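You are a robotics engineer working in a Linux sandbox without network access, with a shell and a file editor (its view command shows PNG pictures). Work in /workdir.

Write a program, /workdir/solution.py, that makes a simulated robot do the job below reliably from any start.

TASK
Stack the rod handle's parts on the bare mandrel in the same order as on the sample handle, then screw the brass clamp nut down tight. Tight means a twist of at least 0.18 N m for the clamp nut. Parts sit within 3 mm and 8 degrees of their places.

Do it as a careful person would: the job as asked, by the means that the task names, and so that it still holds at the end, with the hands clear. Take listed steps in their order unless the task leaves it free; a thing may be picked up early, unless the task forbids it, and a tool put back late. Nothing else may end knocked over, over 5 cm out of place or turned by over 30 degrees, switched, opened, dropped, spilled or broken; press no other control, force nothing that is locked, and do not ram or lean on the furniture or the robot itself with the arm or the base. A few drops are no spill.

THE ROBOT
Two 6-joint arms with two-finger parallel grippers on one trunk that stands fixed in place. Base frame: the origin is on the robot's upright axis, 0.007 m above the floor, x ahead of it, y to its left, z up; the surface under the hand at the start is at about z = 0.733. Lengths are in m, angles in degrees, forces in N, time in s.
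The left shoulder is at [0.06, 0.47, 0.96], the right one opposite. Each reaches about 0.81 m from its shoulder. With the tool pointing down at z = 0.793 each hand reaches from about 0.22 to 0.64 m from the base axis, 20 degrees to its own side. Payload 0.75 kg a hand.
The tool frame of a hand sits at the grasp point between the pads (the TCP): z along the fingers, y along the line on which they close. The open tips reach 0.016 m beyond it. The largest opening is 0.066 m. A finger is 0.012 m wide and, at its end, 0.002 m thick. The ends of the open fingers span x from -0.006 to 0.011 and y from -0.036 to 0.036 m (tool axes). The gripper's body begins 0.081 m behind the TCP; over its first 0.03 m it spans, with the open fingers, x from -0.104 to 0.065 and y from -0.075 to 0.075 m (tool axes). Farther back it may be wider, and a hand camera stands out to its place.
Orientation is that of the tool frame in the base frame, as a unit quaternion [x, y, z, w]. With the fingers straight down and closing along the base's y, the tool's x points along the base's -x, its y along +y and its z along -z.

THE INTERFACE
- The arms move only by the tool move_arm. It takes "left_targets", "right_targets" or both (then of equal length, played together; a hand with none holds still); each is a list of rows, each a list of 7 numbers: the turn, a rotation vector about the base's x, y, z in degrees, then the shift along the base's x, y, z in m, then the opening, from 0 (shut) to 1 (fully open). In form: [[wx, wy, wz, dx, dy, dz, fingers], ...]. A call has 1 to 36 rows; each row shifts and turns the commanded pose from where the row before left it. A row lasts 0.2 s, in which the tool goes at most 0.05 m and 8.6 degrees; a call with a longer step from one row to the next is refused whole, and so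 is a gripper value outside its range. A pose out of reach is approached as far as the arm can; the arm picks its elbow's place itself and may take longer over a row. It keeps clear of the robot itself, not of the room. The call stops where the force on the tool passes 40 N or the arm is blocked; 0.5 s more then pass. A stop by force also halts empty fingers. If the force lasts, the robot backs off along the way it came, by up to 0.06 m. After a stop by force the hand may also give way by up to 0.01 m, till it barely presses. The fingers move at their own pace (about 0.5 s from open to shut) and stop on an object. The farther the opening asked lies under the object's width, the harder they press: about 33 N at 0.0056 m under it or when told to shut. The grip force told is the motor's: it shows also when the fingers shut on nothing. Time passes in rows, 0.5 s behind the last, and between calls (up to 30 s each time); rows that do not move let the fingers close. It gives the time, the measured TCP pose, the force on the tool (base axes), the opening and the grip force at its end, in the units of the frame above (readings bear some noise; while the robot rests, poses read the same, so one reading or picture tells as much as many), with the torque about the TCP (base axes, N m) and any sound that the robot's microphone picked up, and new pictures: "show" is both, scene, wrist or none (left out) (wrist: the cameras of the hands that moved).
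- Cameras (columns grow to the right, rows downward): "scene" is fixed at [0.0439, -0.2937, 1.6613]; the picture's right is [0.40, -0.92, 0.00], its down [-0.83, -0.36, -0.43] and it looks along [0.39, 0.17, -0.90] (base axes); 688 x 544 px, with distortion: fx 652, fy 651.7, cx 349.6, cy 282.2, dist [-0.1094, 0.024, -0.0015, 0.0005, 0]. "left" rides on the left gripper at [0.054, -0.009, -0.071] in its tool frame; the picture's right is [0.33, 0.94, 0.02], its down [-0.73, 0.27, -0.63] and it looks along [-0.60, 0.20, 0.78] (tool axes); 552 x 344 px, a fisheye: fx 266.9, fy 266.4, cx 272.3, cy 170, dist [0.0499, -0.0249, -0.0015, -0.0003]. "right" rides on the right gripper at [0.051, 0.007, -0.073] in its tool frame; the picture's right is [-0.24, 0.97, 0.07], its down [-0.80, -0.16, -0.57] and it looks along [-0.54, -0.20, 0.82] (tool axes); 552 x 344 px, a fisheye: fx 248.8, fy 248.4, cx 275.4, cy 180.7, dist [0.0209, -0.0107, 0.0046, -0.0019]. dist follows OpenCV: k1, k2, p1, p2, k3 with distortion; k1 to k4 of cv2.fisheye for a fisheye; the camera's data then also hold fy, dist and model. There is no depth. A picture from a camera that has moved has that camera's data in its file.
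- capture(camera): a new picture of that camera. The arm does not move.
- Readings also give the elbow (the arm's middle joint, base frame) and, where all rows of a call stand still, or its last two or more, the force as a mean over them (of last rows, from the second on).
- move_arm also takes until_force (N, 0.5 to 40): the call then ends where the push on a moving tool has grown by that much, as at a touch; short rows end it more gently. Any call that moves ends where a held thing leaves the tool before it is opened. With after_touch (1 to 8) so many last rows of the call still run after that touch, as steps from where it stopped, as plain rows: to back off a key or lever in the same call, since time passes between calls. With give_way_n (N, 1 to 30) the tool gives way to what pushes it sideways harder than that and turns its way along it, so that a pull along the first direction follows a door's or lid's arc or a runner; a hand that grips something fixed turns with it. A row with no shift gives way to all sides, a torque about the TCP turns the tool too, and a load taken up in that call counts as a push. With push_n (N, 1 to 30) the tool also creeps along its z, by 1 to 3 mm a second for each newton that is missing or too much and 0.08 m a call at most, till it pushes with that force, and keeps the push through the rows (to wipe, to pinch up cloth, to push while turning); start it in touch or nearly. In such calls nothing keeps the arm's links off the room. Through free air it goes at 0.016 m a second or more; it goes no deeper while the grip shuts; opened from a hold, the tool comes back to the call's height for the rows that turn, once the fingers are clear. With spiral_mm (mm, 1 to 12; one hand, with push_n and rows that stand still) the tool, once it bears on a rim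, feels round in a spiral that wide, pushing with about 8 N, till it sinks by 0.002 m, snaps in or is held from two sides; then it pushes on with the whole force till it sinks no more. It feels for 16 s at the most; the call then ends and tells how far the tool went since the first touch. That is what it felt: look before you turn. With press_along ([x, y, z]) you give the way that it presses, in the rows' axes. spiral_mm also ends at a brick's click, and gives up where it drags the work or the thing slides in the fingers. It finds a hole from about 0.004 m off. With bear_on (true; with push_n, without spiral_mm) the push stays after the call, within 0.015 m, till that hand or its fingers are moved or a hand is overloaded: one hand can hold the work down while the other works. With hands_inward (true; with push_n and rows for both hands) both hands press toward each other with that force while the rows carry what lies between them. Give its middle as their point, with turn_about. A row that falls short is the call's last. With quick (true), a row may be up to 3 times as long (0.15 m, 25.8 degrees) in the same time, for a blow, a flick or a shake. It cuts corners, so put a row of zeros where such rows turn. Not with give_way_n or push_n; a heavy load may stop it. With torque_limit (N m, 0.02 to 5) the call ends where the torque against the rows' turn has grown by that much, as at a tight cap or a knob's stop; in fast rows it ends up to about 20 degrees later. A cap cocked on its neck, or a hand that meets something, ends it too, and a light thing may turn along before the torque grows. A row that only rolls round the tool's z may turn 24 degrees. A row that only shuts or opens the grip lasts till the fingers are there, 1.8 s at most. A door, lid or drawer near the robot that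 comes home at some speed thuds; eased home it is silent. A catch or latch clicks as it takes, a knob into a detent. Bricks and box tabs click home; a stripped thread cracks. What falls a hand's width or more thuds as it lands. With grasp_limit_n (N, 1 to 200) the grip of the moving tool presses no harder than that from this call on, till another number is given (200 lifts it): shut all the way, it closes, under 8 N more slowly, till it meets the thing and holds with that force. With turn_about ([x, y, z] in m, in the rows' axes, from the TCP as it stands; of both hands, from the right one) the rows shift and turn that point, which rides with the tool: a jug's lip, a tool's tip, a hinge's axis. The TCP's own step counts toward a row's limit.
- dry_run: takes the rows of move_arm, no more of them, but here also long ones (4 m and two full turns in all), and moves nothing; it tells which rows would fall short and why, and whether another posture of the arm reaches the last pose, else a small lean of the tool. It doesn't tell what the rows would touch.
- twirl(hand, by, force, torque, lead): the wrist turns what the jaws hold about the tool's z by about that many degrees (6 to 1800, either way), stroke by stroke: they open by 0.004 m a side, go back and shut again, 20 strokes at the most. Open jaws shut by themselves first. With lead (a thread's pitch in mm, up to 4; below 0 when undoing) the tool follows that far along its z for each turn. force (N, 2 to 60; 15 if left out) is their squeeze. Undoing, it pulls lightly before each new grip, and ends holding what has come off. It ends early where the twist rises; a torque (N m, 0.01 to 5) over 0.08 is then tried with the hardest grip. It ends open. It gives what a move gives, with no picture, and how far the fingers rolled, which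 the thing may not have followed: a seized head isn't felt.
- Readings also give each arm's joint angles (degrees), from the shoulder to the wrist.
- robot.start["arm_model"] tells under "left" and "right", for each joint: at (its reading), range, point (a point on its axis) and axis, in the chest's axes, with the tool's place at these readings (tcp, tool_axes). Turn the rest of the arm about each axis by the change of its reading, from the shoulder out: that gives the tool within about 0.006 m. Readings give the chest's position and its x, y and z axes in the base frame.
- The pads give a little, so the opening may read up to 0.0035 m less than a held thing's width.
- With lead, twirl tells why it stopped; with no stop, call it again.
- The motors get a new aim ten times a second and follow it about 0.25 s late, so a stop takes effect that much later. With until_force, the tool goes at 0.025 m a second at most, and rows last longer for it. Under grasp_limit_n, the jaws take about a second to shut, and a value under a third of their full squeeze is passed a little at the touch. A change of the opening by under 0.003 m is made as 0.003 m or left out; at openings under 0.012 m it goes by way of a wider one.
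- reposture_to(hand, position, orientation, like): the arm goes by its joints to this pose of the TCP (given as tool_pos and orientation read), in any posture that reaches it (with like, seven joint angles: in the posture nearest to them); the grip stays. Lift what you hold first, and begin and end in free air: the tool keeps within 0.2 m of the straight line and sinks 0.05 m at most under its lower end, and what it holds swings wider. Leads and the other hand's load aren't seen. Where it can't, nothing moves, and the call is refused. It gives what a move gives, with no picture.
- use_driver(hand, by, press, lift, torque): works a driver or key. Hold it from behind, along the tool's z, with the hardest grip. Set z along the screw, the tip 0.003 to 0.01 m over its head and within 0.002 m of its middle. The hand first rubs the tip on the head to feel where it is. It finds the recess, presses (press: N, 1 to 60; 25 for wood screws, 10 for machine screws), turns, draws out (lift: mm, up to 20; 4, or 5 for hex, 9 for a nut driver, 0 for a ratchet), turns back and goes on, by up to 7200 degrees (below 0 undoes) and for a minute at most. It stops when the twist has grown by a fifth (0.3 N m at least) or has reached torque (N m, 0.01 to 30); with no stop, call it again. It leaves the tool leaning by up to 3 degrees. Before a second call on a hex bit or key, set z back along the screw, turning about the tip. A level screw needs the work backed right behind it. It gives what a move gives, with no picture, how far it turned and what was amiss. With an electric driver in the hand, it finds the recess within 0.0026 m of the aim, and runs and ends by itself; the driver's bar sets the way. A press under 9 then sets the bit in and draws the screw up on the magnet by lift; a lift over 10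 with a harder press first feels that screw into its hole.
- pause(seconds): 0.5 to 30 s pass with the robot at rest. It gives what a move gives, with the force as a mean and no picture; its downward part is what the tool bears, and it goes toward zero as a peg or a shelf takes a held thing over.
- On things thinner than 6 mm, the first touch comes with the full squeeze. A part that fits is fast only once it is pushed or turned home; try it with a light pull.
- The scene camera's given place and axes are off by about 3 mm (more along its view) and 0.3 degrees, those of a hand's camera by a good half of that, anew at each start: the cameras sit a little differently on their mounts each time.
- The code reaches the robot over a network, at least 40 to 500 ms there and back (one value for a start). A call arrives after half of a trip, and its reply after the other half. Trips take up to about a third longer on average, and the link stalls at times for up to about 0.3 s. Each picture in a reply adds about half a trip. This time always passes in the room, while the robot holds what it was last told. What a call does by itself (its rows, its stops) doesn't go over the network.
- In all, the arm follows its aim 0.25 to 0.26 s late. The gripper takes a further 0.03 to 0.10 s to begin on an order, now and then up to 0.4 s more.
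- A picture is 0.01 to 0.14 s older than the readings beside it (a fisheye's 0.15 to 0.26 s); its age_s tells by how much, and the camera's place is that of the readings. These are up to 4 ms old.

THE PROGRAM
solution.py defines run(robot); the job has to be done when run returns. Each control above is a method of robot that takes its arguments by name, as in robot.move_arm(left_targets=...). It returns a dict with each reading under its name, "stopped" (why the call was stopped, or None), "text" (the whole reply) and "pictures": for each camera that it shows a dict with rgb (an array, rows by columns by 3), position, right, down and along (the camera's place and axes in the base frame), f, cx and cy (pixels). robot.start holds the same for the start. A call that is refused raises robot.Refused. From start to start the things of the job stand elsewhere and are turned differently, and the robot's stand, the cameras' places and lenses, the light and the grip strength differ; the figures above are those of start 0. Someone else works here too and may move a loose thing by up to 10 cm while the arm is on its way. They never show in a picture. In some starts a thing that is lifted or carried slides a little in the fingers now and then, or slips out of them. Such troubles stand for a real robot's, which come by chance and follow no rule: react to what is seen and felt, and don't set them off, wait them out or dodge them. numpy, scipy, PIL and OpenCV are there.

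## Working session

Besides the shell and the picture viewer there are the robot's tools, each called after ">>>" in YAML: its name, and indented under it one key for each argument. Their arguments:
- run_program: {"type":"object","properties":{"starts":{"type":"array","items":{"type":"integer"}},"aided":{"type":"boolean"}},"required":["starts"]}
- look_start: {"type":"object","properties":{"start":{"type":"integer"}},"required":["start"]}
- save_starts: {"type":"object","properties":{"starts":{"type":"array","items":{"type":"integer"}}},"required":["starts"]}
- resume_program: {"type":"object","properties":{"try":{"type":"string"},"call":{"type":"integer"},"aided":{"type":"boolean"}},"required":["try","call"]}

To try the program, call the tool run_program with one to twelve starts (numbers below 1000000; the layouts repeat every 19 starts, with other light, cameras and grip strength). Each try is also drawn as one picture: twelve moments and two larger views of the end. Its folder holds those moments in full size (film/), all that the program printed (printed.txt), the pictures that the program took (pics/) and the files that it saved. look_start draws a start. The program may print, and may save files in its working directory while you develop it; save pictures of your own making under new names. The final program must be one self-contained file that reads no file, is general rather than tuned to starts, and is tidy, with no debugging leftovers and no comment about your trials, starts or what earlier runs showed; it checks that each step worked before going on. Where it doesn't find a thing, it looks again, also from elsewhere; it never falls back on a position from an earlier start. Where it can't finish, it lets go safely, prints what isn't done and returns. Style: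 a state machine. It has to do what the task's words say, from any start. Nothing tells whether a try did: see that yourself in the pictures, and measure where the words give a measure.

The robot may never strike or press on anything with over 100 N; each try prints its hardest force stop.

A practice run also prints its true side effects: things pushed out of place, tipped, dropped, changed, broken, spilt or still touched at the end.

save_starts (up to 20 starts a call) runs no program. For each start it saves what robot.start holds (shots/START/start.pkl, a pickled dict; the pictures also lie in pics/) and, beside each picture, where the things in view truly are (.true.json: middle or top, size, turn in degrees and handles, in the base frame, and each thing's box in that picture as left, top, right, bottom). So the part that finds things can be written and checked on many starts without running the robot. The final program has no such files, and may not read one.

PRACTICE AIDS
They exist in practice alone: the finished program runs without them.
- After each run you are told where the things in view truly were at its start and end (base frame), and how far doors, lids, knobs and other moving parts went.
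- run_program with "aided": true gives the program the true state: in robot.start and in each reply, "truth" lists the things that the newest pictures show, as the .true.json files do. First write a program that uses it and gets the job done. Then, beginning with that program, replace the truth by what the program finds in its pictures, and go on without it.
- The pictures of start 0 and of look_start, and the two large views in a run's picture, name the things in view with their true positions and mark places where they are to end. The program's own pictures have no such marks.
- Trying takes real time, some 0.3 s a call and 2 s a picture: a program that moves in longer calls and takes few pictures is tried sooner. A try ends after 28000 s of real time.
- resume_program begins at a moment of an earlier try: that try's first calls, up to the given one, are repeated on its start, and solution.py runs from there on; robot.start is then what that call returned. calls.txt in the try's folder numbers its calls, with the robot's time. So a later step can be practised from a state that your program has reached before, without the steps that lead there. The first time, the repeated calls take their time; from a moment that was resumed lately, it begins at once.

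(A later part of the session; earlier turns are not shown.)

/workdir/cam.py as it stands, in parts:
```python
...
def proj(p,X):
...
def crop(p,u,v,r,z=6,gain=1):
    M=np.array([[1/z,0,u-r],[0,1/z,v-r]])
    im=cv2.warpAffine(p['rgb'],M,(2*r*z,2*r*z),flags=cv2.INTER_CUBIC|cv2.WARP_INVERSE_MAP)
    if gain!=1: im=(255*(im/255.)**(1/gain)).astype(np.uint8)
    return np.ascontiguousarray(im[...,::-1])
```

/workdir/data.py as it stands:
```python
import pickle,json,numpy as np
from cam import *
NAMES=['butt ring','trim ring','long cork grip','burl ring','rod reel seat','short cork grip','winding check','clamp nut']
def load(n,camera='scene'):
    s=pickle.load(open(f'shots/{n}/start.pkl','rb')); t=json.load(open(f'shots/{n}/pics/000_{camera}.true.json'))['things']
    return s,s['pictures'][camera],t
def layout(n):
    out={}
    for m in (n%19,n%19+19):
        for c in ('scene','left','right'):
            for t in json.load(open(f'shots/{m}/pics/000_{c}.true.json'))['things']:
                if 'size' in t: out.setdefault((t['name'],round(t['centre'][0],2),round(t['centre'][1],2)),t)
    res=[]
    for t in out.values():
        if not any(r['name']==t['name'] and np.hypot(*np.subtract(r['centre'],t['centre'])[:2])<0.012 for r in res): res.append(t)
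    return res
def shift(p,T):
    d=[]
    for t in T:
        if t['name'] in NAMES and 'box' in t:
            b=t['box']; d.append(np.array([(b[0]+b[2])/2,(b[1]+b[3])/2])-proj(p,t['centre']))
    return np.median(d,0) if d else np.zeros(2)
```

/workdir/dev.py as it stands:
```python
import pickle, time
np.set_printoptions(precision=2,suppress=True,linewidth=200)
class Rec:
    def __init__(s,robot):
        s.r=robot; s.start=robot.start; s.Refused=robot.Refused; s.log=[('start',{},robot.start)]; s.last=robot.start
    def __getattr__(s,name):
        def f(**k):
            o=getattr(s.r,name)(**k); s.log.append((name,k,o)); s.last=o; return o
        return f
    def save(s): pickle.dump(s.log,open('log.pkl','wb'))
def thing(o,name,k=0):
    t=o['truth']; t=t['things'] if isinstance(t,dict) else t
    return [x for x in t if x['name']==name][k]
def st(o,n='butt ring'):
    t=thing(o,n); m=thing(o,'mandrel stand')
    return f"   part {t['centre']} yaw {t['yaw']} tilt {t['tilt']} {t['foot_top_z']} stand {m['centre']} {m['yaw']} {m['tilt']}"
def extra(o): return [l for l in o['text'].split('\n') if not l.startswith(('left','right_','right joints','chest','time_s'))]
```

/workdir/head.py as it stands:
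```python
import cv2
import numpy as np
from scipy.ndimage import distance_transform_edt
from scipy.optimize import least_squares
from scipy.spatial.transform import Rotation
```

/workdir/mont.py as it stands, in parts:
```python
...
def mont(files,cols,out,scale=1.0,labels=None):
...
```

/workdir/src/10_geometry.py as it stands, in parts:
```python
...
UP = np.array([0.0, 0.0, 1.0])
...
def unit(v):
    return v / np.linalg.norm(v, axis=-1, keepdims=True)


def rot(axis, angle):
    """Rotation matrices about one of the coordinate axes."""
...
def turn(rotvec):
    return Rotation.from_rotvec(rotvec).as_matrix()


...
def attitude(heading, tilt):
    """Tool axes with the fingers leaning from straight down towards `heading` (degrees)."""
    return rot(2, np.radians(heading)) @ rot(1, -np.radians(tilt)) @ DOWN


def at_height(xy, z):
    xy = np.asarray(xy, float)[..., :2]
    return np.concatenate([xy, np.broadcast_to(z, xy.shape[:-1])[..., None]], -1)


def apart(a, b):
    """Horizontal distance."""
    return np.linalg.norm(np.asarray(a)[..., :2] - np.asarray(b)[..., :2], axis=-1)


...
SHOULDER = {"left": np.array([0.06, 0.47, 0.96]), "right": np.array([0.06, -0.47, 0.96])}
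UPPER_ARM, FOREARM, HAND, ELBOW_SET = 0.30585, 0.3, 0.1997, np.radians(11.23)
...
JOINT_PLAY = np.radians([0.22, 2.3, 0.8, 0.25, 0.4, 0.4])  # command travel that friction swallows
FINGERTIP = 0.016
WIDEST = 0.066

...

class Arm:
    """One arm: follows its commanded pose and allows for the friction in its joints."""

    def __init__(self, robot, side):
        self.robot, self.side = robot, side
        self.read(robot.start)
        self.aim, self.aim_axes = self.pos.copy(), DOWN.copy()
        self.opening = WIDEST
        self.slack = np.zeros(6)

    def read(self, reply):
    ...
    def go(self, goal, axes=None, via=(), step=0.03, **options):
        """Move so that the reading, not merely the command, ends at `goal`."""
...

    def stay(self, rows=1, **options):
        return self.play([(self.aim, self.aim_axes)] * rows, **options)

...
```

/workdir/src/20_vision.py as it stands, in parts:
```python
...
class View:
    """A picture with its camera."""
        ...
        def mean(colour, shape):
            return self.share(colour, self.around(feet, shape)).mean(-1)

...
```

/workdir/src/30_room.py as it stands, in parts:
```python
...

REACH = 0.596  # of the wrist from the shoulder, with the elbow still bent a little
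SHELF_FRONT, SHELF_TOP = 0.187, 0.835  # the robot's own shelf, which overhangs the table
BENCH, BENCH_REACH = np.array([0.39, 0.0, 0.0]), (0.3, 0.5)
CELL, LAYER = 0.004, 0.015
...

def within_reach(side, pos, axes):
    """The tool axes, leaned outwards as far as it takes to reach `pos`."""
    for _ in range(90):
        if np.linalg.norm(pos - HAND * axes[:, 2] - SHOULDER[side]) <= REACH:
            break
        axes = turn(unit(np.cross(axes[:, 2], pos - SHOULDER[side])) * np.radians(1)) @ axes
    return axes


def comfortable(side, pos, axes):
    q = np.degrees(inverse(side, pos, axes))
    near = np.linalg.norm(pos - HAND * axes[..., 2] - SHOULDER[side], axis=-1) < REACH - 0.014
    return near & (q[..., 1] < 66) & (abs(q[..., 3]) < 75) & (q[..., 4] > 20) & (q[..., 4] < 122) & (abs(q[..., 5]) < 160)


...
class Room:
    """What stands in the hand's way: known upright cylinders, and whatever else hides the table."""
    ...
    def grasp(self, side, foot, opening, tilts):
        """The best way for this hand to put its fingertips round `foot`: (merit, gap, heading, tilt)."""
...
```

```bash
cd /workdir && python - <<'E'
import re
s=open('src/10_geometry.py').read()
s=s.replace('''FINGERTIP = 0.016
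''','''REACH = 0.596  # of the wrist from the shoulder, with the elbow still bent a little
FINGERTIP = 0.016
''')
s=s.replace('''class Arm:''','''def within_reach(side, pos, axes):
    """The tool axes, leaned outwards as far as it takes to reach `pos`."""
    out = pos - SHOULDER[side]
    far = np.linalg.norm(out, axis=-1)
    allowed = np.arccos(np.clip((far**2 + HAND**2 - REACH**2) / (2 * far * HAND), -1, 1))
    excess = np.arccos(np.clip((axes[..., 2] * out).sum(-1) / far, -1, 1)) - allowed
    return turn(unit(np.cross(axes[..., 2], out)) * np.maximum(excess, 0)[..., None]) @ axes


def bearing(side, pos):
    return np.degrees(np.arctan2(*(pos - SHOULDER[side])[1::-1]))


class Arm:''')
s=s.replace('''        self.opening = WIDEST
''','''        self.way = np.zeros(2)  # heading and tilt
        self.opening = WIDEST
''')
s=s.replace('''    def stay(self''','''    def travel(self, goal, way, ceiling, **options):
        """Rise to `ceiling`, cross over while turning to `way`, and come down on `goal`."""
        start, end = at_height(self.aim, max(ceiling, self.aim[2])), at_height(goal, max(ceiling, goal[2]))
        corners = [np.append(self.aim, self.way), np.append(start, self.way), np.append(end, way), np.append(goal, way)]
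        via = []
        for a, b in zip(corners, corners[1:]):
            count = int(np.ceil(max(np.linalg.norm((b - a)[:3]) / 0.04, np.linalg.norm((b - a)[3:]) / 7)))
            via += [(p[:3], within_reach(self.side, p[:3], attitude(*p[3:])), 0.045) for p in np.linspace(a, b, count + 1)[1:]]
        self.way = np.array(way, float)
        return self.go(goal, within_reach(self.side, goal, attitude(*way)), via[:-1], **options)

    def stay(self''')
open('src/10_geometry.py','w').write(s)
s=open('src/30_room.py').read()
s=s.replace('''REACH = 0.596  # of the wrist from the shoulder, with the elbow still bent a little
''','').replace('0.187, 0.835','0.178, 0.836')
s=re.sub(r'def within_reach.*?return axes\n\n\n','',s,flags=re.S)
s=re.sub(r'def bearing.*?\n\n\n','',s,flags=re.S)
open('src/30_room.py','w').write(s)
E
cat > tour.py <<'E'
NAMES=['butt ring','trim ring','long cork grip','burl ring','rod reel seat','short cork grip','winding check','clamp nut']
def run(robot):
    r=Rec(robot); arms={h:Arm(r,h) for h in SHOULDER}
    def park(h): print(h,arms[h].travel(np.array([0.26,np.sign(SHOULDER[h][1])*0.52,1.05]),(0,0),1.06),arms[h].pos)
    try:
        for h in arms: park(h)
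        o=r.capture(camera='scene'); T=o['truth']; T=T['things'] if isinstance(T,dict) else T
        z0=thing(o,'mandrel stand')['foot_top_z'][0]; v=View(o['pictures']['scene'])
        v.bare=lambda: np.ones(v.rgb.shape[:2],np.uint8)
        posts=[]
        for t in T:
            if 'size' not in t: continue
            x,y=t['centre'][:2]; h=t['size'][2]+z0
            if t['name']=='mandrel stand': posts+=[(x,y,0.049,z0+0.021),(x,y,0.015,h)]; M=np.array([x,y,h])
            elif t['name']=='sample rod handle': posts+=[(x,y,0.045,z0+0.02),(x,y,0.015,h)]
            elif t['name'] in NAMES+['water bottle']: posts+=[(x,y,t['size'][0]/2,h)]
        room=Room(v,z0,posts); room.clutter[:]=1
        side=min(SHOULDER,key=lambda h:apart(SHOULDER[h],M)); a=arms[side]; top=M[2]+0.085
        tilt=next(t for t in range(0,40) if np.linalg.norm(M+0.04*UP-(HAND+FINGERTIP)*attitude(bearing(side,M),t)[:,2]-SHOULDER[side])<REACH-0.008)
        way=(bearing(side,M),tilt); A=attitude(*way); g=M-FINGERTIP*A[:,2]; a.opening=0.05
        print(a.travel(g+0.04*UP,way,top,look=True),(a.pos-g)*1000)
        for d in ((0,0,0.02),(0,0,0),(-0.03,0,0),(0,0,0)):
            print(a.go(g+rot(2,np.radians(way[0]))@d,look=True),(a.pos-g)*1000)
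        for t in T:
            if t['name'] not in NAMES: continue
            f=at_height(t['centre'],z0); m,gap,*way=room.grasp(side,f,0.044,[tilt,0,10,20,30])
            if m<0.01: continue
            a.opening=0.044; A=attitude(*way); g=f-FINGERTIP*A[:,2]
            s=a.travel(g+0.08*UP,way,top,look=True); e=(a.pos-g)*1000
            s2=a.go(g+(t['size'][2]+0.015)*UP,look=True) if t['size'][2]<0.04 else None
            print(t['name'],np.round(way),s,e,s2,(a.pos-g)*1000,extra(a.reply)[:1])
        park(side)
    finally: r.save()
E
cat > build.sh <<'E'
cat head.py src/*.py "$@" > solution.py && python -m py_compile solution.py && wc -l solution.py
E
sh build.sh dev.py tour.py
```

```text
489 solution.py
```

>>> run_program:
  starts: [2,8,10]
  aided: true

```text
start 2: the program ran to its end; ended at 47 s after 17 calls; force stops 0; side effects: none; picture: runs/014_start2/film.png
truly, at the start (base frame, m): mandrel stand middle [0.291, 0.022, 0.843], turned -55.0 degrees; butt ring middle [0.321, 0.192, 0.737], turned 96.0 degrees; trim ring middle [0.202, -0.009, 0.734], turned 155.0 degrees; long cork grip middle [0.399, -0.223, 0.753], turned 8.0 degrees; burl ring middle [0.346, -0.211, 0.736], turned 38.0 degrees; trim ring middle [0.396, 0.006, 0.734], turned -174.0 degrees; rod reel seat middle [0.342, -0.068, 0.758], turned 106.0 degrees; trim ring middle [0.276, -0.171, 0.734], turned 116.0 degrees; short cork grip middle [0.248, 0.175, 0.742], turned 125.0 degrees; burl ring middle [0.313, -0.129, 0.736], turned -115.0 degrees; winding check middle [0.328, 0.234, 0.735], turned -33.0 degrees; clamp nut middle [0.405, -0.089, 0.737], turned 160.0 degrees; lid middle [0.465, 0.068, 0.94], turned -45.0 degrees; water bottle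 middle [0.465, 0.068, 0.837], turned -45.0 degrees; sample rod handle middle [0.393, 0.184, 0.845], turned -95.0 degrees; spooler plug middle [0.534, 0.163, 0.792], turned -88.0 degrees
truly, at the end (base frame, m): mandrel stand middle [0.291, 0.022, 0.843], turned -55.0 degrees; butt ring middle [0.321, 0.192, 0.737], turned 96.0 degrees; trim ring middle [0.202, -0.009, 0.734], turned 155.0 degrees; long cork grip middle [0.399, -0.223, 0.753], turned 8.0 degrees; burl ring middle [0.346, -0.211, 0.736], turned 38.0 degrees; trim ring middle [0.396, 0.006, 0.734], turned -174.0 degrees; rod reel seat middle [0.342, -0.068, 0.758], turned 106.0 degrees; trim ring middle [0.276, -0.171, 0.734], turned 116.0 degrees; short cork grip middle [0.248, 0.175, 0.742], turned 125.0 degrees; burl ring middle [0.313, -0.129, 0.736], turned -115.0 degrees; winding check middle [0.328, 0.234, 0.735], turned -33.0 degrees; clamp nut middle [0.405, -0.089, 0.737], turned 160.0 degrees; take-up spool middle [0.53, -0.605, 0.814], turned -18.0 degrees; motor shaft middle [0.545, -0.561, 0.814], turned to -0.0 degrees (shut 0.0, open 360.0); power switch middle [0.577, -0.414, 0.832], turned to 12.0 degrees (shut -12.0, open 12.0); jog button middle [0.578, -0.413, 0.806], slid to -0.0 (shut 0.0, open 0.004)
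truly, parts that move: power switch turns from -12 (shut) to 12 (open) degrees: 12 at the start, 12 to 12 on the way, 12 at the end; jog button slides from 0 (shut) to 4 (open) mm: -0 at the start, -0 to -0 on the way, -0 at the end; speed dial turns from 0 (shut) to 240 (open) degrees: 0 at the start, 0 to 0 on the way, 0 at the end; motor shaft turns from 0 (shut) to 360 (open) degrees: -0 at the start, -0 to -0 on the way, -0 at the end
left None [0.26 0.52 1.06]
right None [ 0.26 -0.52  1.05]
None [-3.7 -1.6 31.7]
None [-0.8 -1.1 20. ]
None [-0.6  1.1 -3.5]
None [-13.1  26.6  -1.4]
None [ 0.2  0.2 -2.7]
butt ring [-117.    0.] None [-3.8  2.1 85.4] None [-1.   1.  28.3] []
trim ring [-134.   10.] None [ 1.47 -0.6  72.84] None [-1.53  1.1  21.64] []
short cork grip [-137.   20.] None [ 1.67  2.7  85.86] None [ 1.07  1.7  39.16] []
winding check [-71.   0.] None [-1.7 -3.7 78.7] None [-3.4 -0.4 25.1] []
left None [0.27 0.53 1.06]

start 8: the program ran to its end; ended at 73 s after 21 calls; force stops 0; side effects: none; picture: runs/014_start8/film.png
truly, at the start (base frame, m): mandrel stand middle [0.395, 0.076, 0.85], turned 86.0 degrees; butt ring middle [0.476, -0.077, 0.744], turned 31.0 degrees; trim ring middle [0.314, 0.173, 0.741], turned -132.0 degrees; long cork grip middle [0.324, -0.087, 0.76], turned 26.0 degrees; burl ring middle [0.394, -0.083, 0.743], turned 105.0 degrees; trim ring middle [0.455, -0.21, 0.741], turned 130.0 degrees; rod reel seat middle [0.455, 0.022, 0.766], turned 110.0 degrees; trim ring middle [0.412, -0.107, 0.741], turned 105.0 degrees; short cork grip middle [0.289, 0.217, 0.75], turned -99.0 degrees; burl ring middle [0.295, -0.055, 0.743], turned -173.0 degrees; winding check middle [0.279, 0.123, 0.742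], turned -84.0 degrees; clamp nut middle [0.285, 0.02, 0.745], turned 179.0 degrees; lid middle [0.51, 0.066, 0.948], turned -77.0 degrees; sample rod handle middle [0.449, 0.203, 0.852], turned -104.0 degrees; water bottle middle [0.51, 0.066, 0.844], turned -77.0 degrees; spooler plug middle [0.582, 0.156, 0.8], turned -89.0 degrees
truly, at the end (base frame, m): mandrel stand middle [0.395, 0.076, 0.85], turned 86.0 degrees; butt ring middle [0.476, -0.077, 0.744], turned 31.0 degrees; trim ring middle [0.314, 0.173, 0.741], turned -132.0 degrees; long cork grip middle [0.324, -0.087, 0.76], turned 26.0 degrees; burl ring middle [0.394, -0.083, 0.743], turned 105.0 degrees; trim ring middle [0.455, -0.21, 0.741], turned 130.0 degrees; rod reel seat middle [0.455, 0.022, 0.766], turned 110.0 degrees; trim ring middle [0.412, -0.107, 0.741], turned 105.0 degrees; short cork grip middle [0.289, 0.217, 0.75], turned -99.0 degrees; burl ring middle [0.295, -0.055, 0.743], turned -173.0 degrees; winding check middle [0.279, 0.123, 0.742], turned -84.0 degrees; clamp nut middle [0.285, 0.02, 0.745], turned 179.0 degrees; take-up spool middle [0.568, -0.613, 0.822], turned -19.0 degrees; motor shaft middle [0.583, -0.569, 0.822], turned to -0.0 degrees (shut 0.0, open 360.0); power switch middle [0.618, -0.423, 0.84], turned to 12.0 degrees (shut -12.0, open 12.0); jog button middle [0.618, -0.421, 0.814], slid to -0.0 (shut 0.0, open 0.004)
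truly, parts that move: motor shaft turns from 0 (shut) to 360 (open) degrees: -0 at the start, -0 to -0 on the way, -0 at the end; power switch turns from -12 (shut) to 12 (open) degrees: 12 at the start, 12 to 12 on the way, 12 at the end; jog button slides from 0 (shut) to 4 (open) mm: -0 at the start, -0 to -0 on the way, -0 at the end
left None [0.26 0.52 1.05]
right None [ 0.26 -0.52  1.05]
None [ 0.  -1.7 32.3]
None [-0.9 -1.1 11.3]
None [0.  0.3 0.4]
None [-19.8  23.4   1.2]
None [ 0.6 -0.2  0.4]
trim ring [101.   0.] None [-3.9  2.8 83.6] None [ 0.5  0.8 22.3] []
long cork grip [-65.  10.] None [-1.31 -0.91 71.74] None [-1.31 -0.91 71.74] []
short cork grip [-48.   0.] None [ 1.8 -1.7 86.9] None [-1.1  1.7 38.2] []
burl ring [-56.  10.] None [ 0.26 -0.   71.54] None [ 0.16  0.7  25.24] []
winding check [22.  0.] None [-0.9 -1.7 85.1] None [-1.2  2.  24. ] []
clamp nut [-63.   0.] None [ 1.2 -1.1 77.1] None [-0.1  1.  28. ] []
left None [0.26 0.52 1.06]

start 10: the program ran to its end; ended at 95 s after 27 calls; force stops 0; side effects: none; picture: runs/014_start10/film.png
truly, at the start (base frame, m): mandrel stand middle [0.268, -0.17, 0.86], turned 179.0 degrees; butt ring middle [0.245, 0.068, 0.748], turned 139.0 degrees; trim ring middle [0.2, 0.023, 0.745], turned 144.0 degrees; long cork grip middle [0.377, -0.158, 0.765], turned 80.0 degrees; burl ring middle [0.31, 0.124, 0.747], turned -41.0 degrees; trim ring middle [0.363, -0.052, 0.745], turned 5.0 degrees; rod reel seat middle [0.365, 0.036, 0.771], turned 70.0 degrees; trim ring middle [0.275, 0.034, 0.745], turned -176.0 degrees; short cork grip middle [0.239, 0.217, 0.754], turned 41.0 degrees; burl ring middle [0.266, -0.014, 0.747], turned 94.0 degrees; winding check middle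 [0.363, 0.089, 0.746], turned -47.0 degrees; clamp nut middle [0.214, -0.037, 0.749], turned -28.0 degrees; lid middle [0.511, 0.075, 0.951], turned -109.0 degrees; water bottle middle [0.511, 0.075, 0.848], turned -109.0 degrees; power switch middle [0.527, -0.408, 0.844], turned to 12.0 degrees (shut -12.0, open 12.0); jog button middle [0.528, -0.406, 0.817], slid to -0.0 (shut 0.0, open 0.004)
truly, at the end (base frame, m): mandrel stand middle [0.268, -0.17, 0.86], turned 179.0 degrees; butt ring middle [0.245, 0.068, 0.748], turned 139.0 degrees; trim ring middle [0.2, 0.023, 0.745], turned 144.0 degrees; long cork grip middle [0.377, -0.158, 0.765], turned 80.0 degrees; burl ring middle [0.31, 0.124, 0.747], turned -41.0 degrees; trim ring middle [0.363, -0.052, 0.745], turned 5.0 degrees; rod reel seat middle [0.365, 0.036, 0.771], turned 70.0 degrees; trim ring middle [0.275, 0.034, 0.745], turned -176.0 degrees; short cork grip middle [0.239, 0.217, 0.754], turned 41.0 degrees; burl ring middle [0.266, -0.014, 0.747], turned 94.0 degrees; winding check middle [0.363, 0.089, 0.746], turned -47.0 degrees; clamp nut middle [0.214, -0.037, 0.749], turned -28.0 degrees; take-up spool middle [0.46, -0.592, 0.825], turned -24.0 degrees; motor shaft middle [0.479, -0.55, 0.825], turned to -0.0 degrees (shut 0.0, open 360.0); power switch middle [0.527, -0.408, 0.844], turned to 12.0 degrees (shut -12.0, open 12.0); line guide middle [0.551, -0.565, 0.843], slid to 0.0 (shut -0.05, open 0.036)
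truly, parts that move: power switch turns from -12 (shut) to 12 (open) degrees: 12 at the start, 12 to 12 on the way, 12 at the end; jog button slides from 0 (shut) to 4 (open) mm: -0 at the start, -0 to -0 on the way, -0 at the end; speed dial turns from 0 (shut) to 240 (open) degrees: 0 at the start, 0 to 0 on the way, 0 at the end; run switch turns from -22 (shut) to 22 (open) degrees: -22 at the start, -22 to -22 on the way, -22 at the end; motor shaft turns from 0 (shut) to 360 (open) degrees: -0 at the start, -0 to -0 on the way, -0 at the end; line guide slides from -50 (shut) to 36 (open) mm: 0 at the start, 0 to 0 on the way, 0 at the end
left None [0.26 0.52 1.05]
right None [ 0.26 -0.52  1.05]
None [-1.6 -1.3 33.1]
None [-0.3  0.2 18.6]
None [ 0.6 -1.5  1. ]
None [-17.7 -24.9   3.3]
None [ 1.  -0.1 -3.6]
butt ring [141.  20.] None [-0.65 -2.56 74.76] None [-1.15 -0.86 29.56] []
trim ring [184.  20.] None [-0.76  4.2  79.16] None [-0.66 -3.3  23.96] []
long cork grip [45.  0.] None [ 1.6  1.1 82.2] None [ 1.6  1.1 82.2] []
burl ring [37. 20.] None [-1.34  0.91 76.26] None [-0.74 -2.19 24.36] []
trim ring [134.  20.] None [ 0.79  1.43 82.76] None [-0.61 -1.97 22.06] []
rod reel seat [19. 20.] None [ 1.18  5.87 82.46] None [ 1.18  5.87 82.46] []
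trim ring [-53.   0.] None [ 0.2 -1.7 83.2] None [-0.5 -1.5 22.4] []
burl ring [36.  0.] None [ 2.7  0.6 79.2] None [-1.4  0.6 27.1] []
clamp nut [190.  20.] None [ 0.22 -0.59 80.66] None [-0.28 -0.69 31.86] []
right None [ 0.26 -0.52  1.05]
```

```bash
ls /workdir/runs
```

```text
002_start11
004_start0
005_start15
006_start15
007_start8
008_start8
009_start8
010_start8
011_start8
012_start8
013_start8
014_start10
014_start2
014_start8
```

```bash
cd /workdir && cat > logs.py <<'E'
import pickle,glob
def log(name): return pickle.load(open(glob.glob(f'runs/{name}/log.pkl')[0],'rb'))
def pics(L,cams=('left','right')):
    return [(i,c,p,o) for i,(n,k,o) in enumerate(L) if i for c,p in o.get('pictures',{}).items() if c in cams]
def truth(o):
    t=o['truth']; return t['things'] if isinstance(t,dict) else t
E
python - <<'E'
from logs import *; from mont import mont
ims=[];lab=[]
for n in (2,8,10):
    L=log(f'014_start{n}'); P=pics(L)
    for j in (0,2): ims.append(P[j][2]['rgb'][...,::-1]); lab.append(f'{n}:{P[j][0]}')
mont(ims,2,'v/a.png',1.2,lab)
ims=[pics(log(f'014_start{n}'),('scene',))[0][2]['rgb'][...,::-1] for n in (2,8,10)]
mont(ims,3,'v/b.png',0.7)
E
```

```text
(no output)
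```

View /workdir/v/a.png

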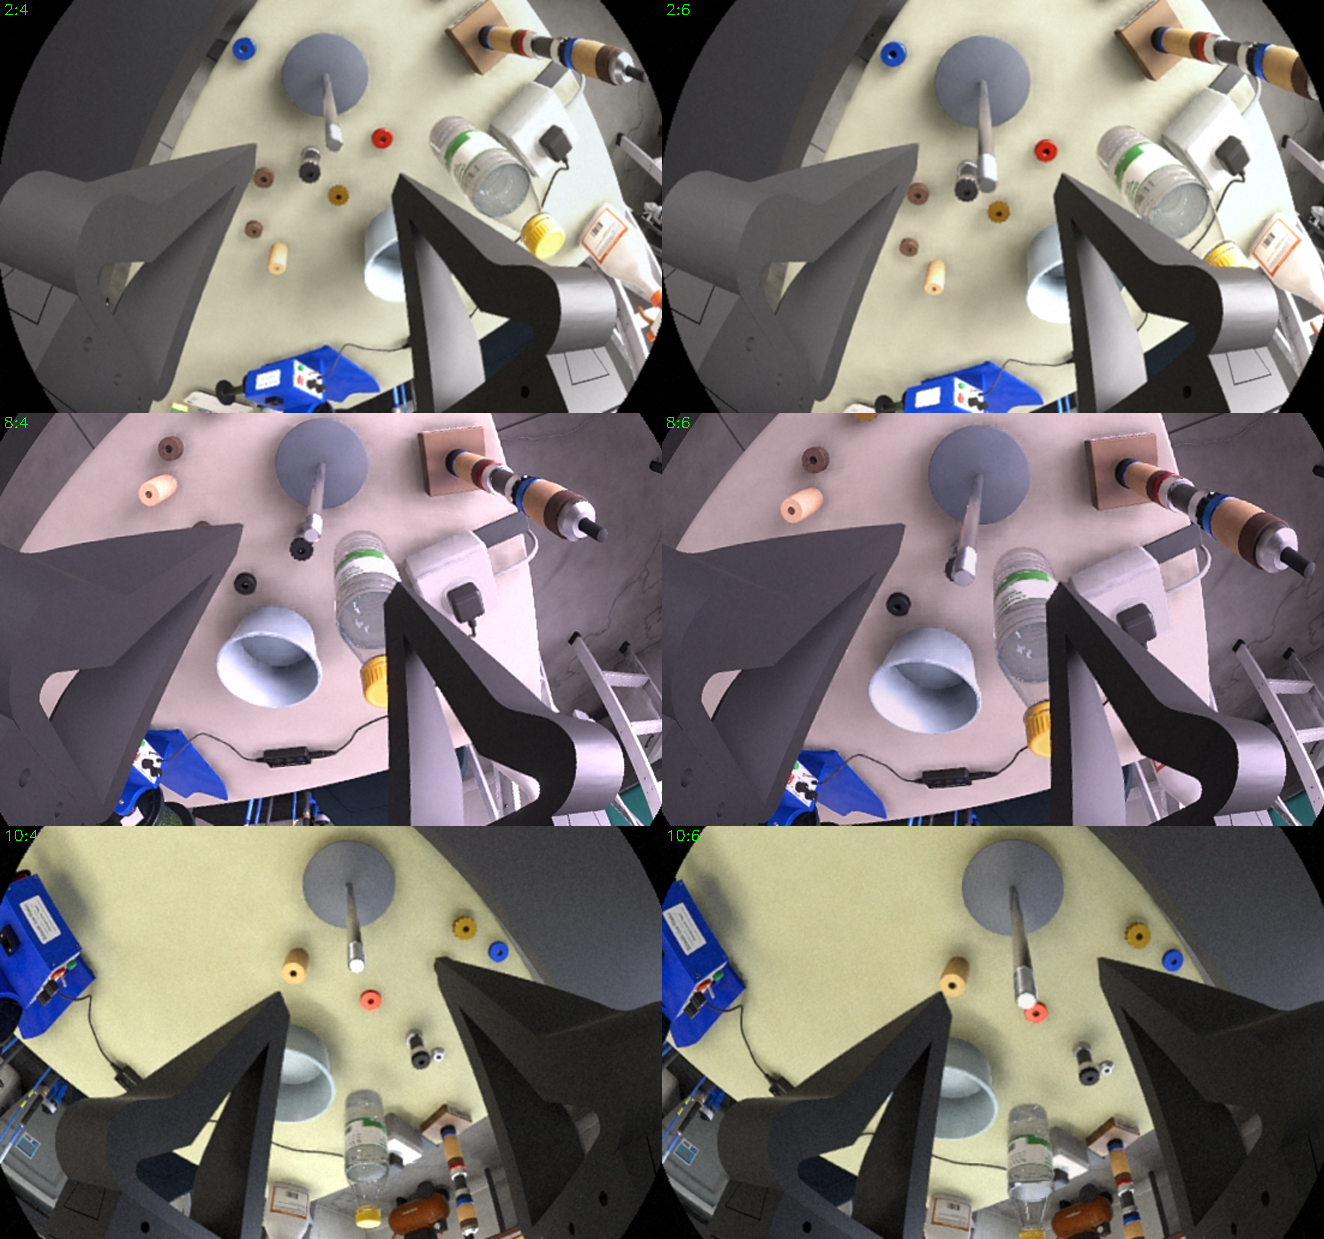

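View /workdir/v/b.png

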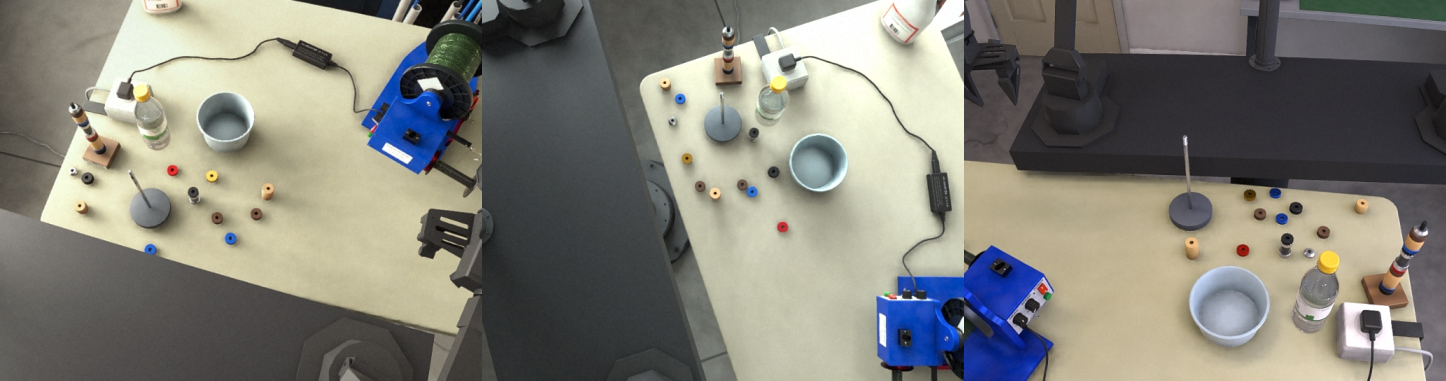

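```bash
cd /workdir && python - <<'E'
from logs import *; from mont import mont; from lib import *; from cam import crop,proj
ims=[];lab=[]
for n in (2,8,10):
    L=log(f'014_start{n}'); P=pics(L)[5:]
    for j,(i,c,p,o) in enumerate(P):
        pos=np.array(o[c+'_tool_pos'])
        if j+1<len(P) and apart(pos,P[j+1][3][c+'_tool_pos'])<0.012: continue
        A=Rotation.from_quat(o[c+'_orientation']).as_matrix(); tip=pos+0.016*A[:,2]
        t=min((t for t in truth(o) if 'size' in t),key=lambda t:apart(t['centre'],tip)); b=t['box']
        ims.append(crop(p,(b[0]+b[2])/2,(b[1]+b[3])/2,44,3,1.3)); lab.append(f"{n}:{i} {t['name']}")
mont(ims,5,'v/a.png',1,lab)
E
```

```text
Traceback (most recent call last):
  File "<stdin>", line 9, in <module>
KeyError: 'box'
```

View /workdir/v/a.png

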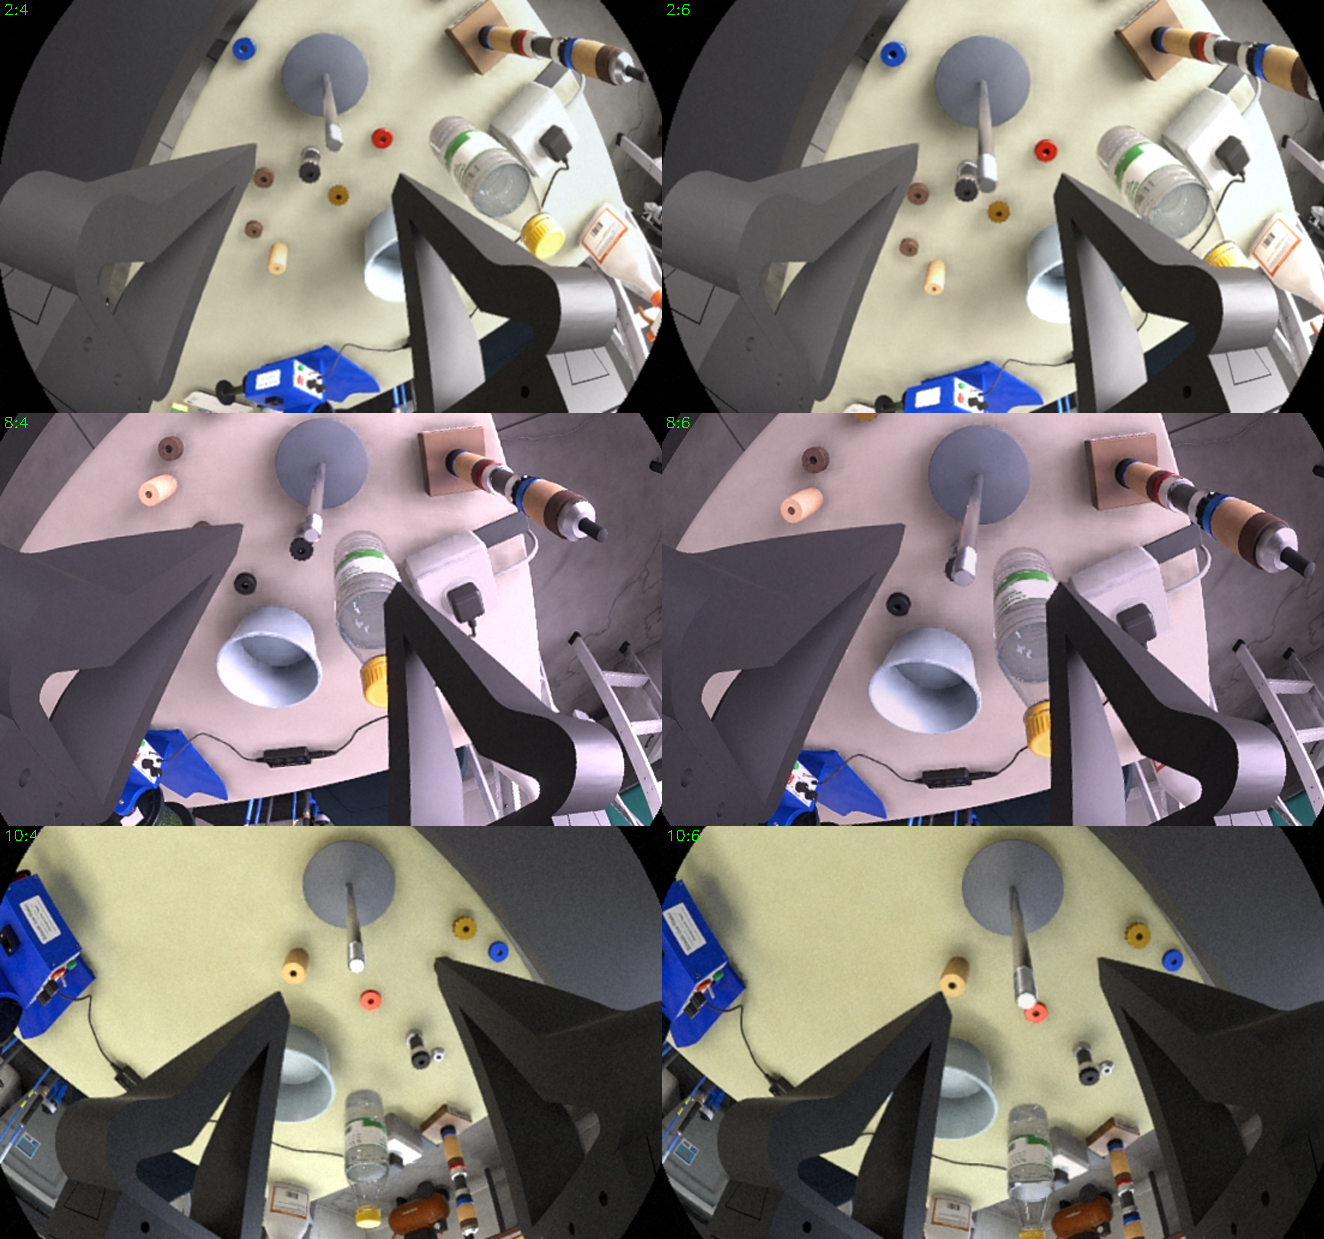

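```bash
cd /workdir && cat >> logs.py <<'E'
import numpy as np
from scipy.spatial.transform import Rotation as _R
def tipof(o,c): return np.array(o[c+'_tool_pos'])+0.016*_R.from_quat(o[c+'_orientation']).as_matrix()[:,2]
def nearest(o,c): return min((t for t in truth(o) if 'size' in t),key=lambda t:np.linalg.norm((t['centre']-tipof(o,c))[:2]))
E
rm v/a.png; python - <<'E'
from logs import *; from mont import mont; from lib import *; from cam import crop,proj
ims=[];lab=[]
for n in (2,8,10):
    L=log(f'014_start{n}'); P=pics(L)[5:]
    for j,(i,c,p,o) in enumerate(P):
        pos=np.array(o[c+'_tool_pos'])
        if j+1<len(P) and apart(pos,P[j+1][3][c+'_tool_pos'])<0.012: continue
        t=nearest(o,c); u=proj(p,t['centre'])
        ims.append(crop(p,*u,65,2,1.3)); lab.append(f"{n}:{i} {t['name']}")
print(t)
mont(ims,5,'v/a.png',1,lab)
E
```

```text
{'name': 'clamp nut', 'centre': [0.214, -0.037, 0.749], 'size': [0.028, 0.028, 0.015], 'yaw': -28.0, 'tilt': 0, 'foot_top_z': [0.742, 0.756]}
```

View /workdir/v/a.png

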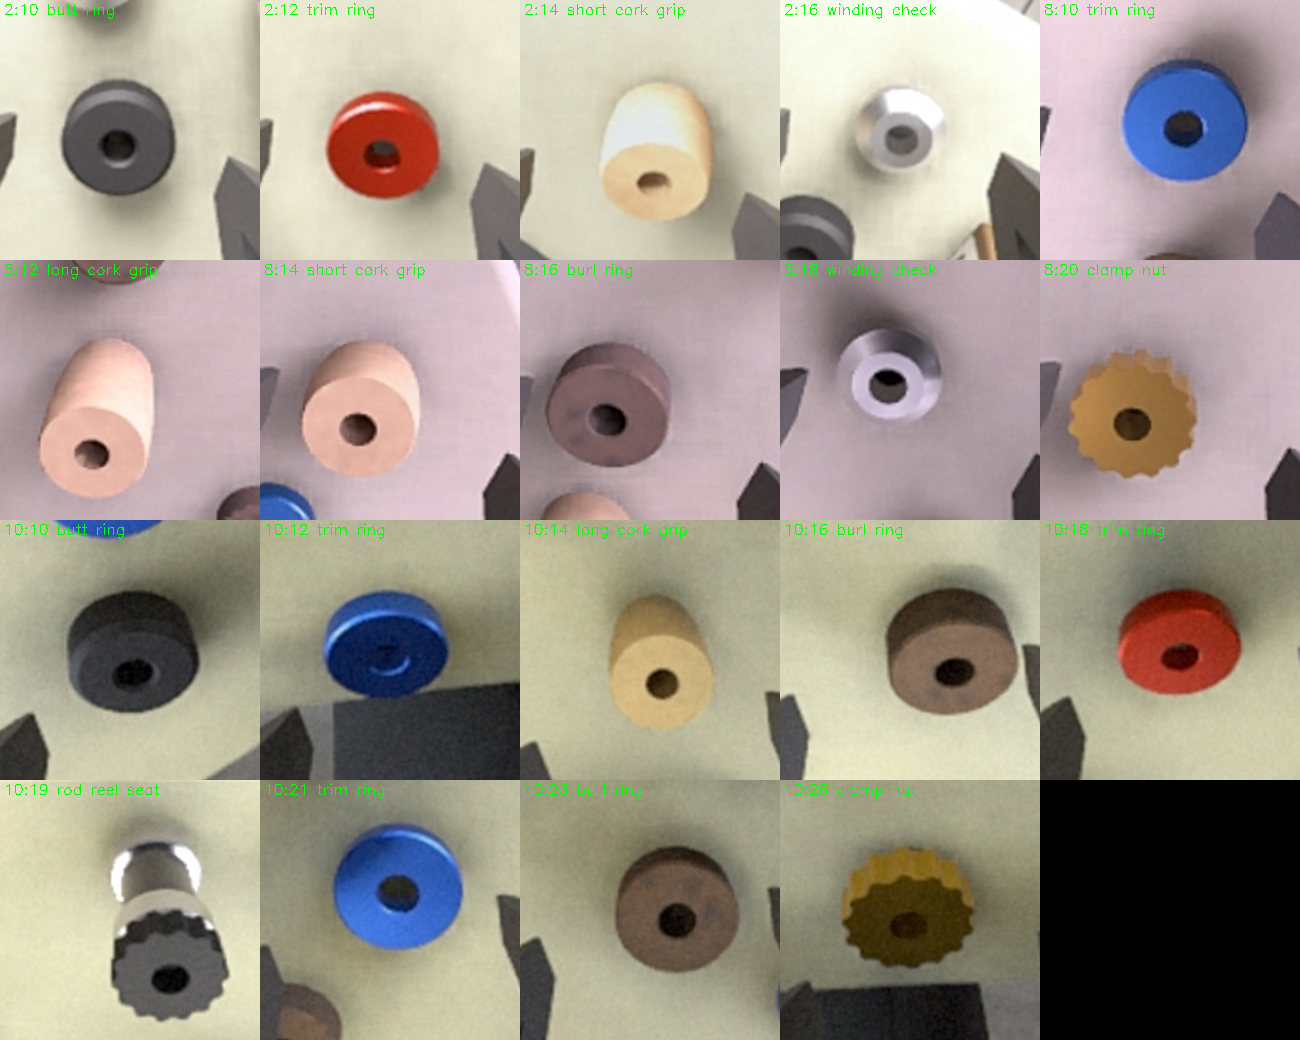

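```bash
cd /workdir && python - <<'E'
from data import *
rows={}
for n in range(39):
    T=[t for c in ('scene','left','right') for t in load(n,c)[2] if 'size' in t]
    st=[t for t in T if t['name']=='mandrel stand']
    if not st: continue
    h=st[0]['size'][2]
    for t in T: rows.setdefault(t['name'],set()).add((n,h,*t['size']))
for k,v in rows.items():
    v=np.array(sorted(v)); s=v[:,1]/0.224
    r=v[:,2:]*1000/s[:,None]
    lo=((v[:,2:]*1000-0.5)/(s[:,None]*1.002)).max(0); hi=((v[:,2:]*1000+0.5)/(s[:,None]*0.998)).min(0)
    print(k,len(v),r.mean(0).round(2),r.std(0).round(2),lo.round(2),hi.round(2))
v=np.array(sorted(rows['mandrel stand'])); print([(int(a),round(b/0.224,3)) for a,b in v[:,:2]])
E
python - <<'E'
import os; os.chdir('/workdir')
from logs import *; from mont import mont; from lib import *; from cam import crop,proj,side
L=log('014_start10'); P={i:(c,p,o) for i,c,p,o in pics(L)}
c,p,o=P[19]; t=nearest(o,c); u=proj(p,t['centre'])
ims=[crop(p,u[0]+20,u[1]+8,56,5,1.5)]
L=log('014_start8'); P={i:(c,p,o) for i,c,p,o in pics(L)}
c,p,o=P[6]; ims.append(crop(p,465,88,93,3,1.3))
ims.append(crop(p,252,115,35,8,1))
mont(ims,3,'v/a.png',0.9)
E
```

```text
mandrel stand 39 [ 92.6  92.6 224. ] [0.26 0.26 0.  ] [ 92.32  92.32 223.09] [ 92.86  92.86 224.91]
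butt ring 39 [27.8  27.8  12.95] [0.29 0.29 0.19] [27.71 27.71 12.73] [27.81 27.81 13.  ]
trim ring 39 [26.   26.    7.31] [0.25 0.25 0.33] [25.87 25.87  7.32] [26.04 26.04  7.45]
long cork grip 39 [26.15 26.15 44.59] [0.25 0.25 0.32] [26.21 26.21 44.41] [26.43 26.43 44.59]
burl ring 39 [26.   26.   11.05] [0.25 0.25 0.22] [25.87 25.87 11.03] [26.04 26.04 11.22]
rod reel seat 39 [24.05 24.05 55.7 ] [0.26 0.26 0.22] [23.95 23.95 55.39] [24.15 24.15 55.64]
short cork grip 39 [26.15 26.15 24.05] [0.25 0.25 0.26] [26.21 26.21 23.95] [26.43 26.43 24.15]
winding check 39 [22.15 22.15  9.15] [0.29 0.29 0.28] [22.17 22.17  9.23] [22.26 22.26  9.27]
clamp nut 39 [27.02 27.02 13.92] [0.23 0.23 0.19] [26.88 26.88 13.68] [26.99 26.99 13.97]
sample rod handle 37 [ 66.68  66.68 226.87] [0.28 0.28 0.23] [ 66.5   66.5  226.05] [ 66.85  66.85 226.89]
lid 38 [31.14 31.14 12.65] [0.83 0.83 0.34] [31.44 31.44 12.48] [30.14 30.14 12.52]
water bottle 37 [ 62.3   62.3  207.35] [1.67 1.67 5.57] [ 63.37  63.37 212.08] [ 59.82  59.82 198.02]
spooler plug 21 [33.11 35.05 43.82] [0.95 1.   1.25] [33.43 35.43 44.41] [32.   33.85 42.2 ]
soaking tub 13 [131.27 128.03  72.25] [7.29 7.06 3.15] [141.22 137.23  76.28] [120.17 117.37  66.87]
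[(0, np.float64(1.004)), (1, np.float64(1.0)), (2, np.float64(1.009)), (3, np.float64(1.0)), (4, np.float64(1.004)), (5, np.float64(1.0)), (6, np.float64(1.062)), (7, np.float64(1.022)), (8, np.float64(1.004)), (9, np.float64(1.071)), (10, np.float64(1.058)), (11, np.float64(1.058)), (12, np.float64(1.04)), (13, np.float64(1.004)), (14, np.float64(1.027)), (15, np.float64(1.027)), (16, np.float64(1.062)), (17, np.float64(1.0)), (18, np.float64(1.08)), (19, np.float64(1.004)), (20, np.float64(1.0)), (21, np.float64(1.009)), (22, np.float64(1.0)), (23, np.float64(1.004)), (24, np.float64(1.0)), (25, np.float64(1.062)), (26, np.float64(1.022)), (27, np.float64(1.004)), (28, np.float64(1.071)), (29, np.float64(1.058)), (30, np.float64(1.058)), (31, np.float64(1.04)), (32, np.float64(1.004)), (33, np.float64(1.027)), (34, np.float64(1.027)), (35, np.float64(1.062)), (36, np.float64(1.0)), (37, np.float64(1.08)), (38, np.float64(1.004))]
```

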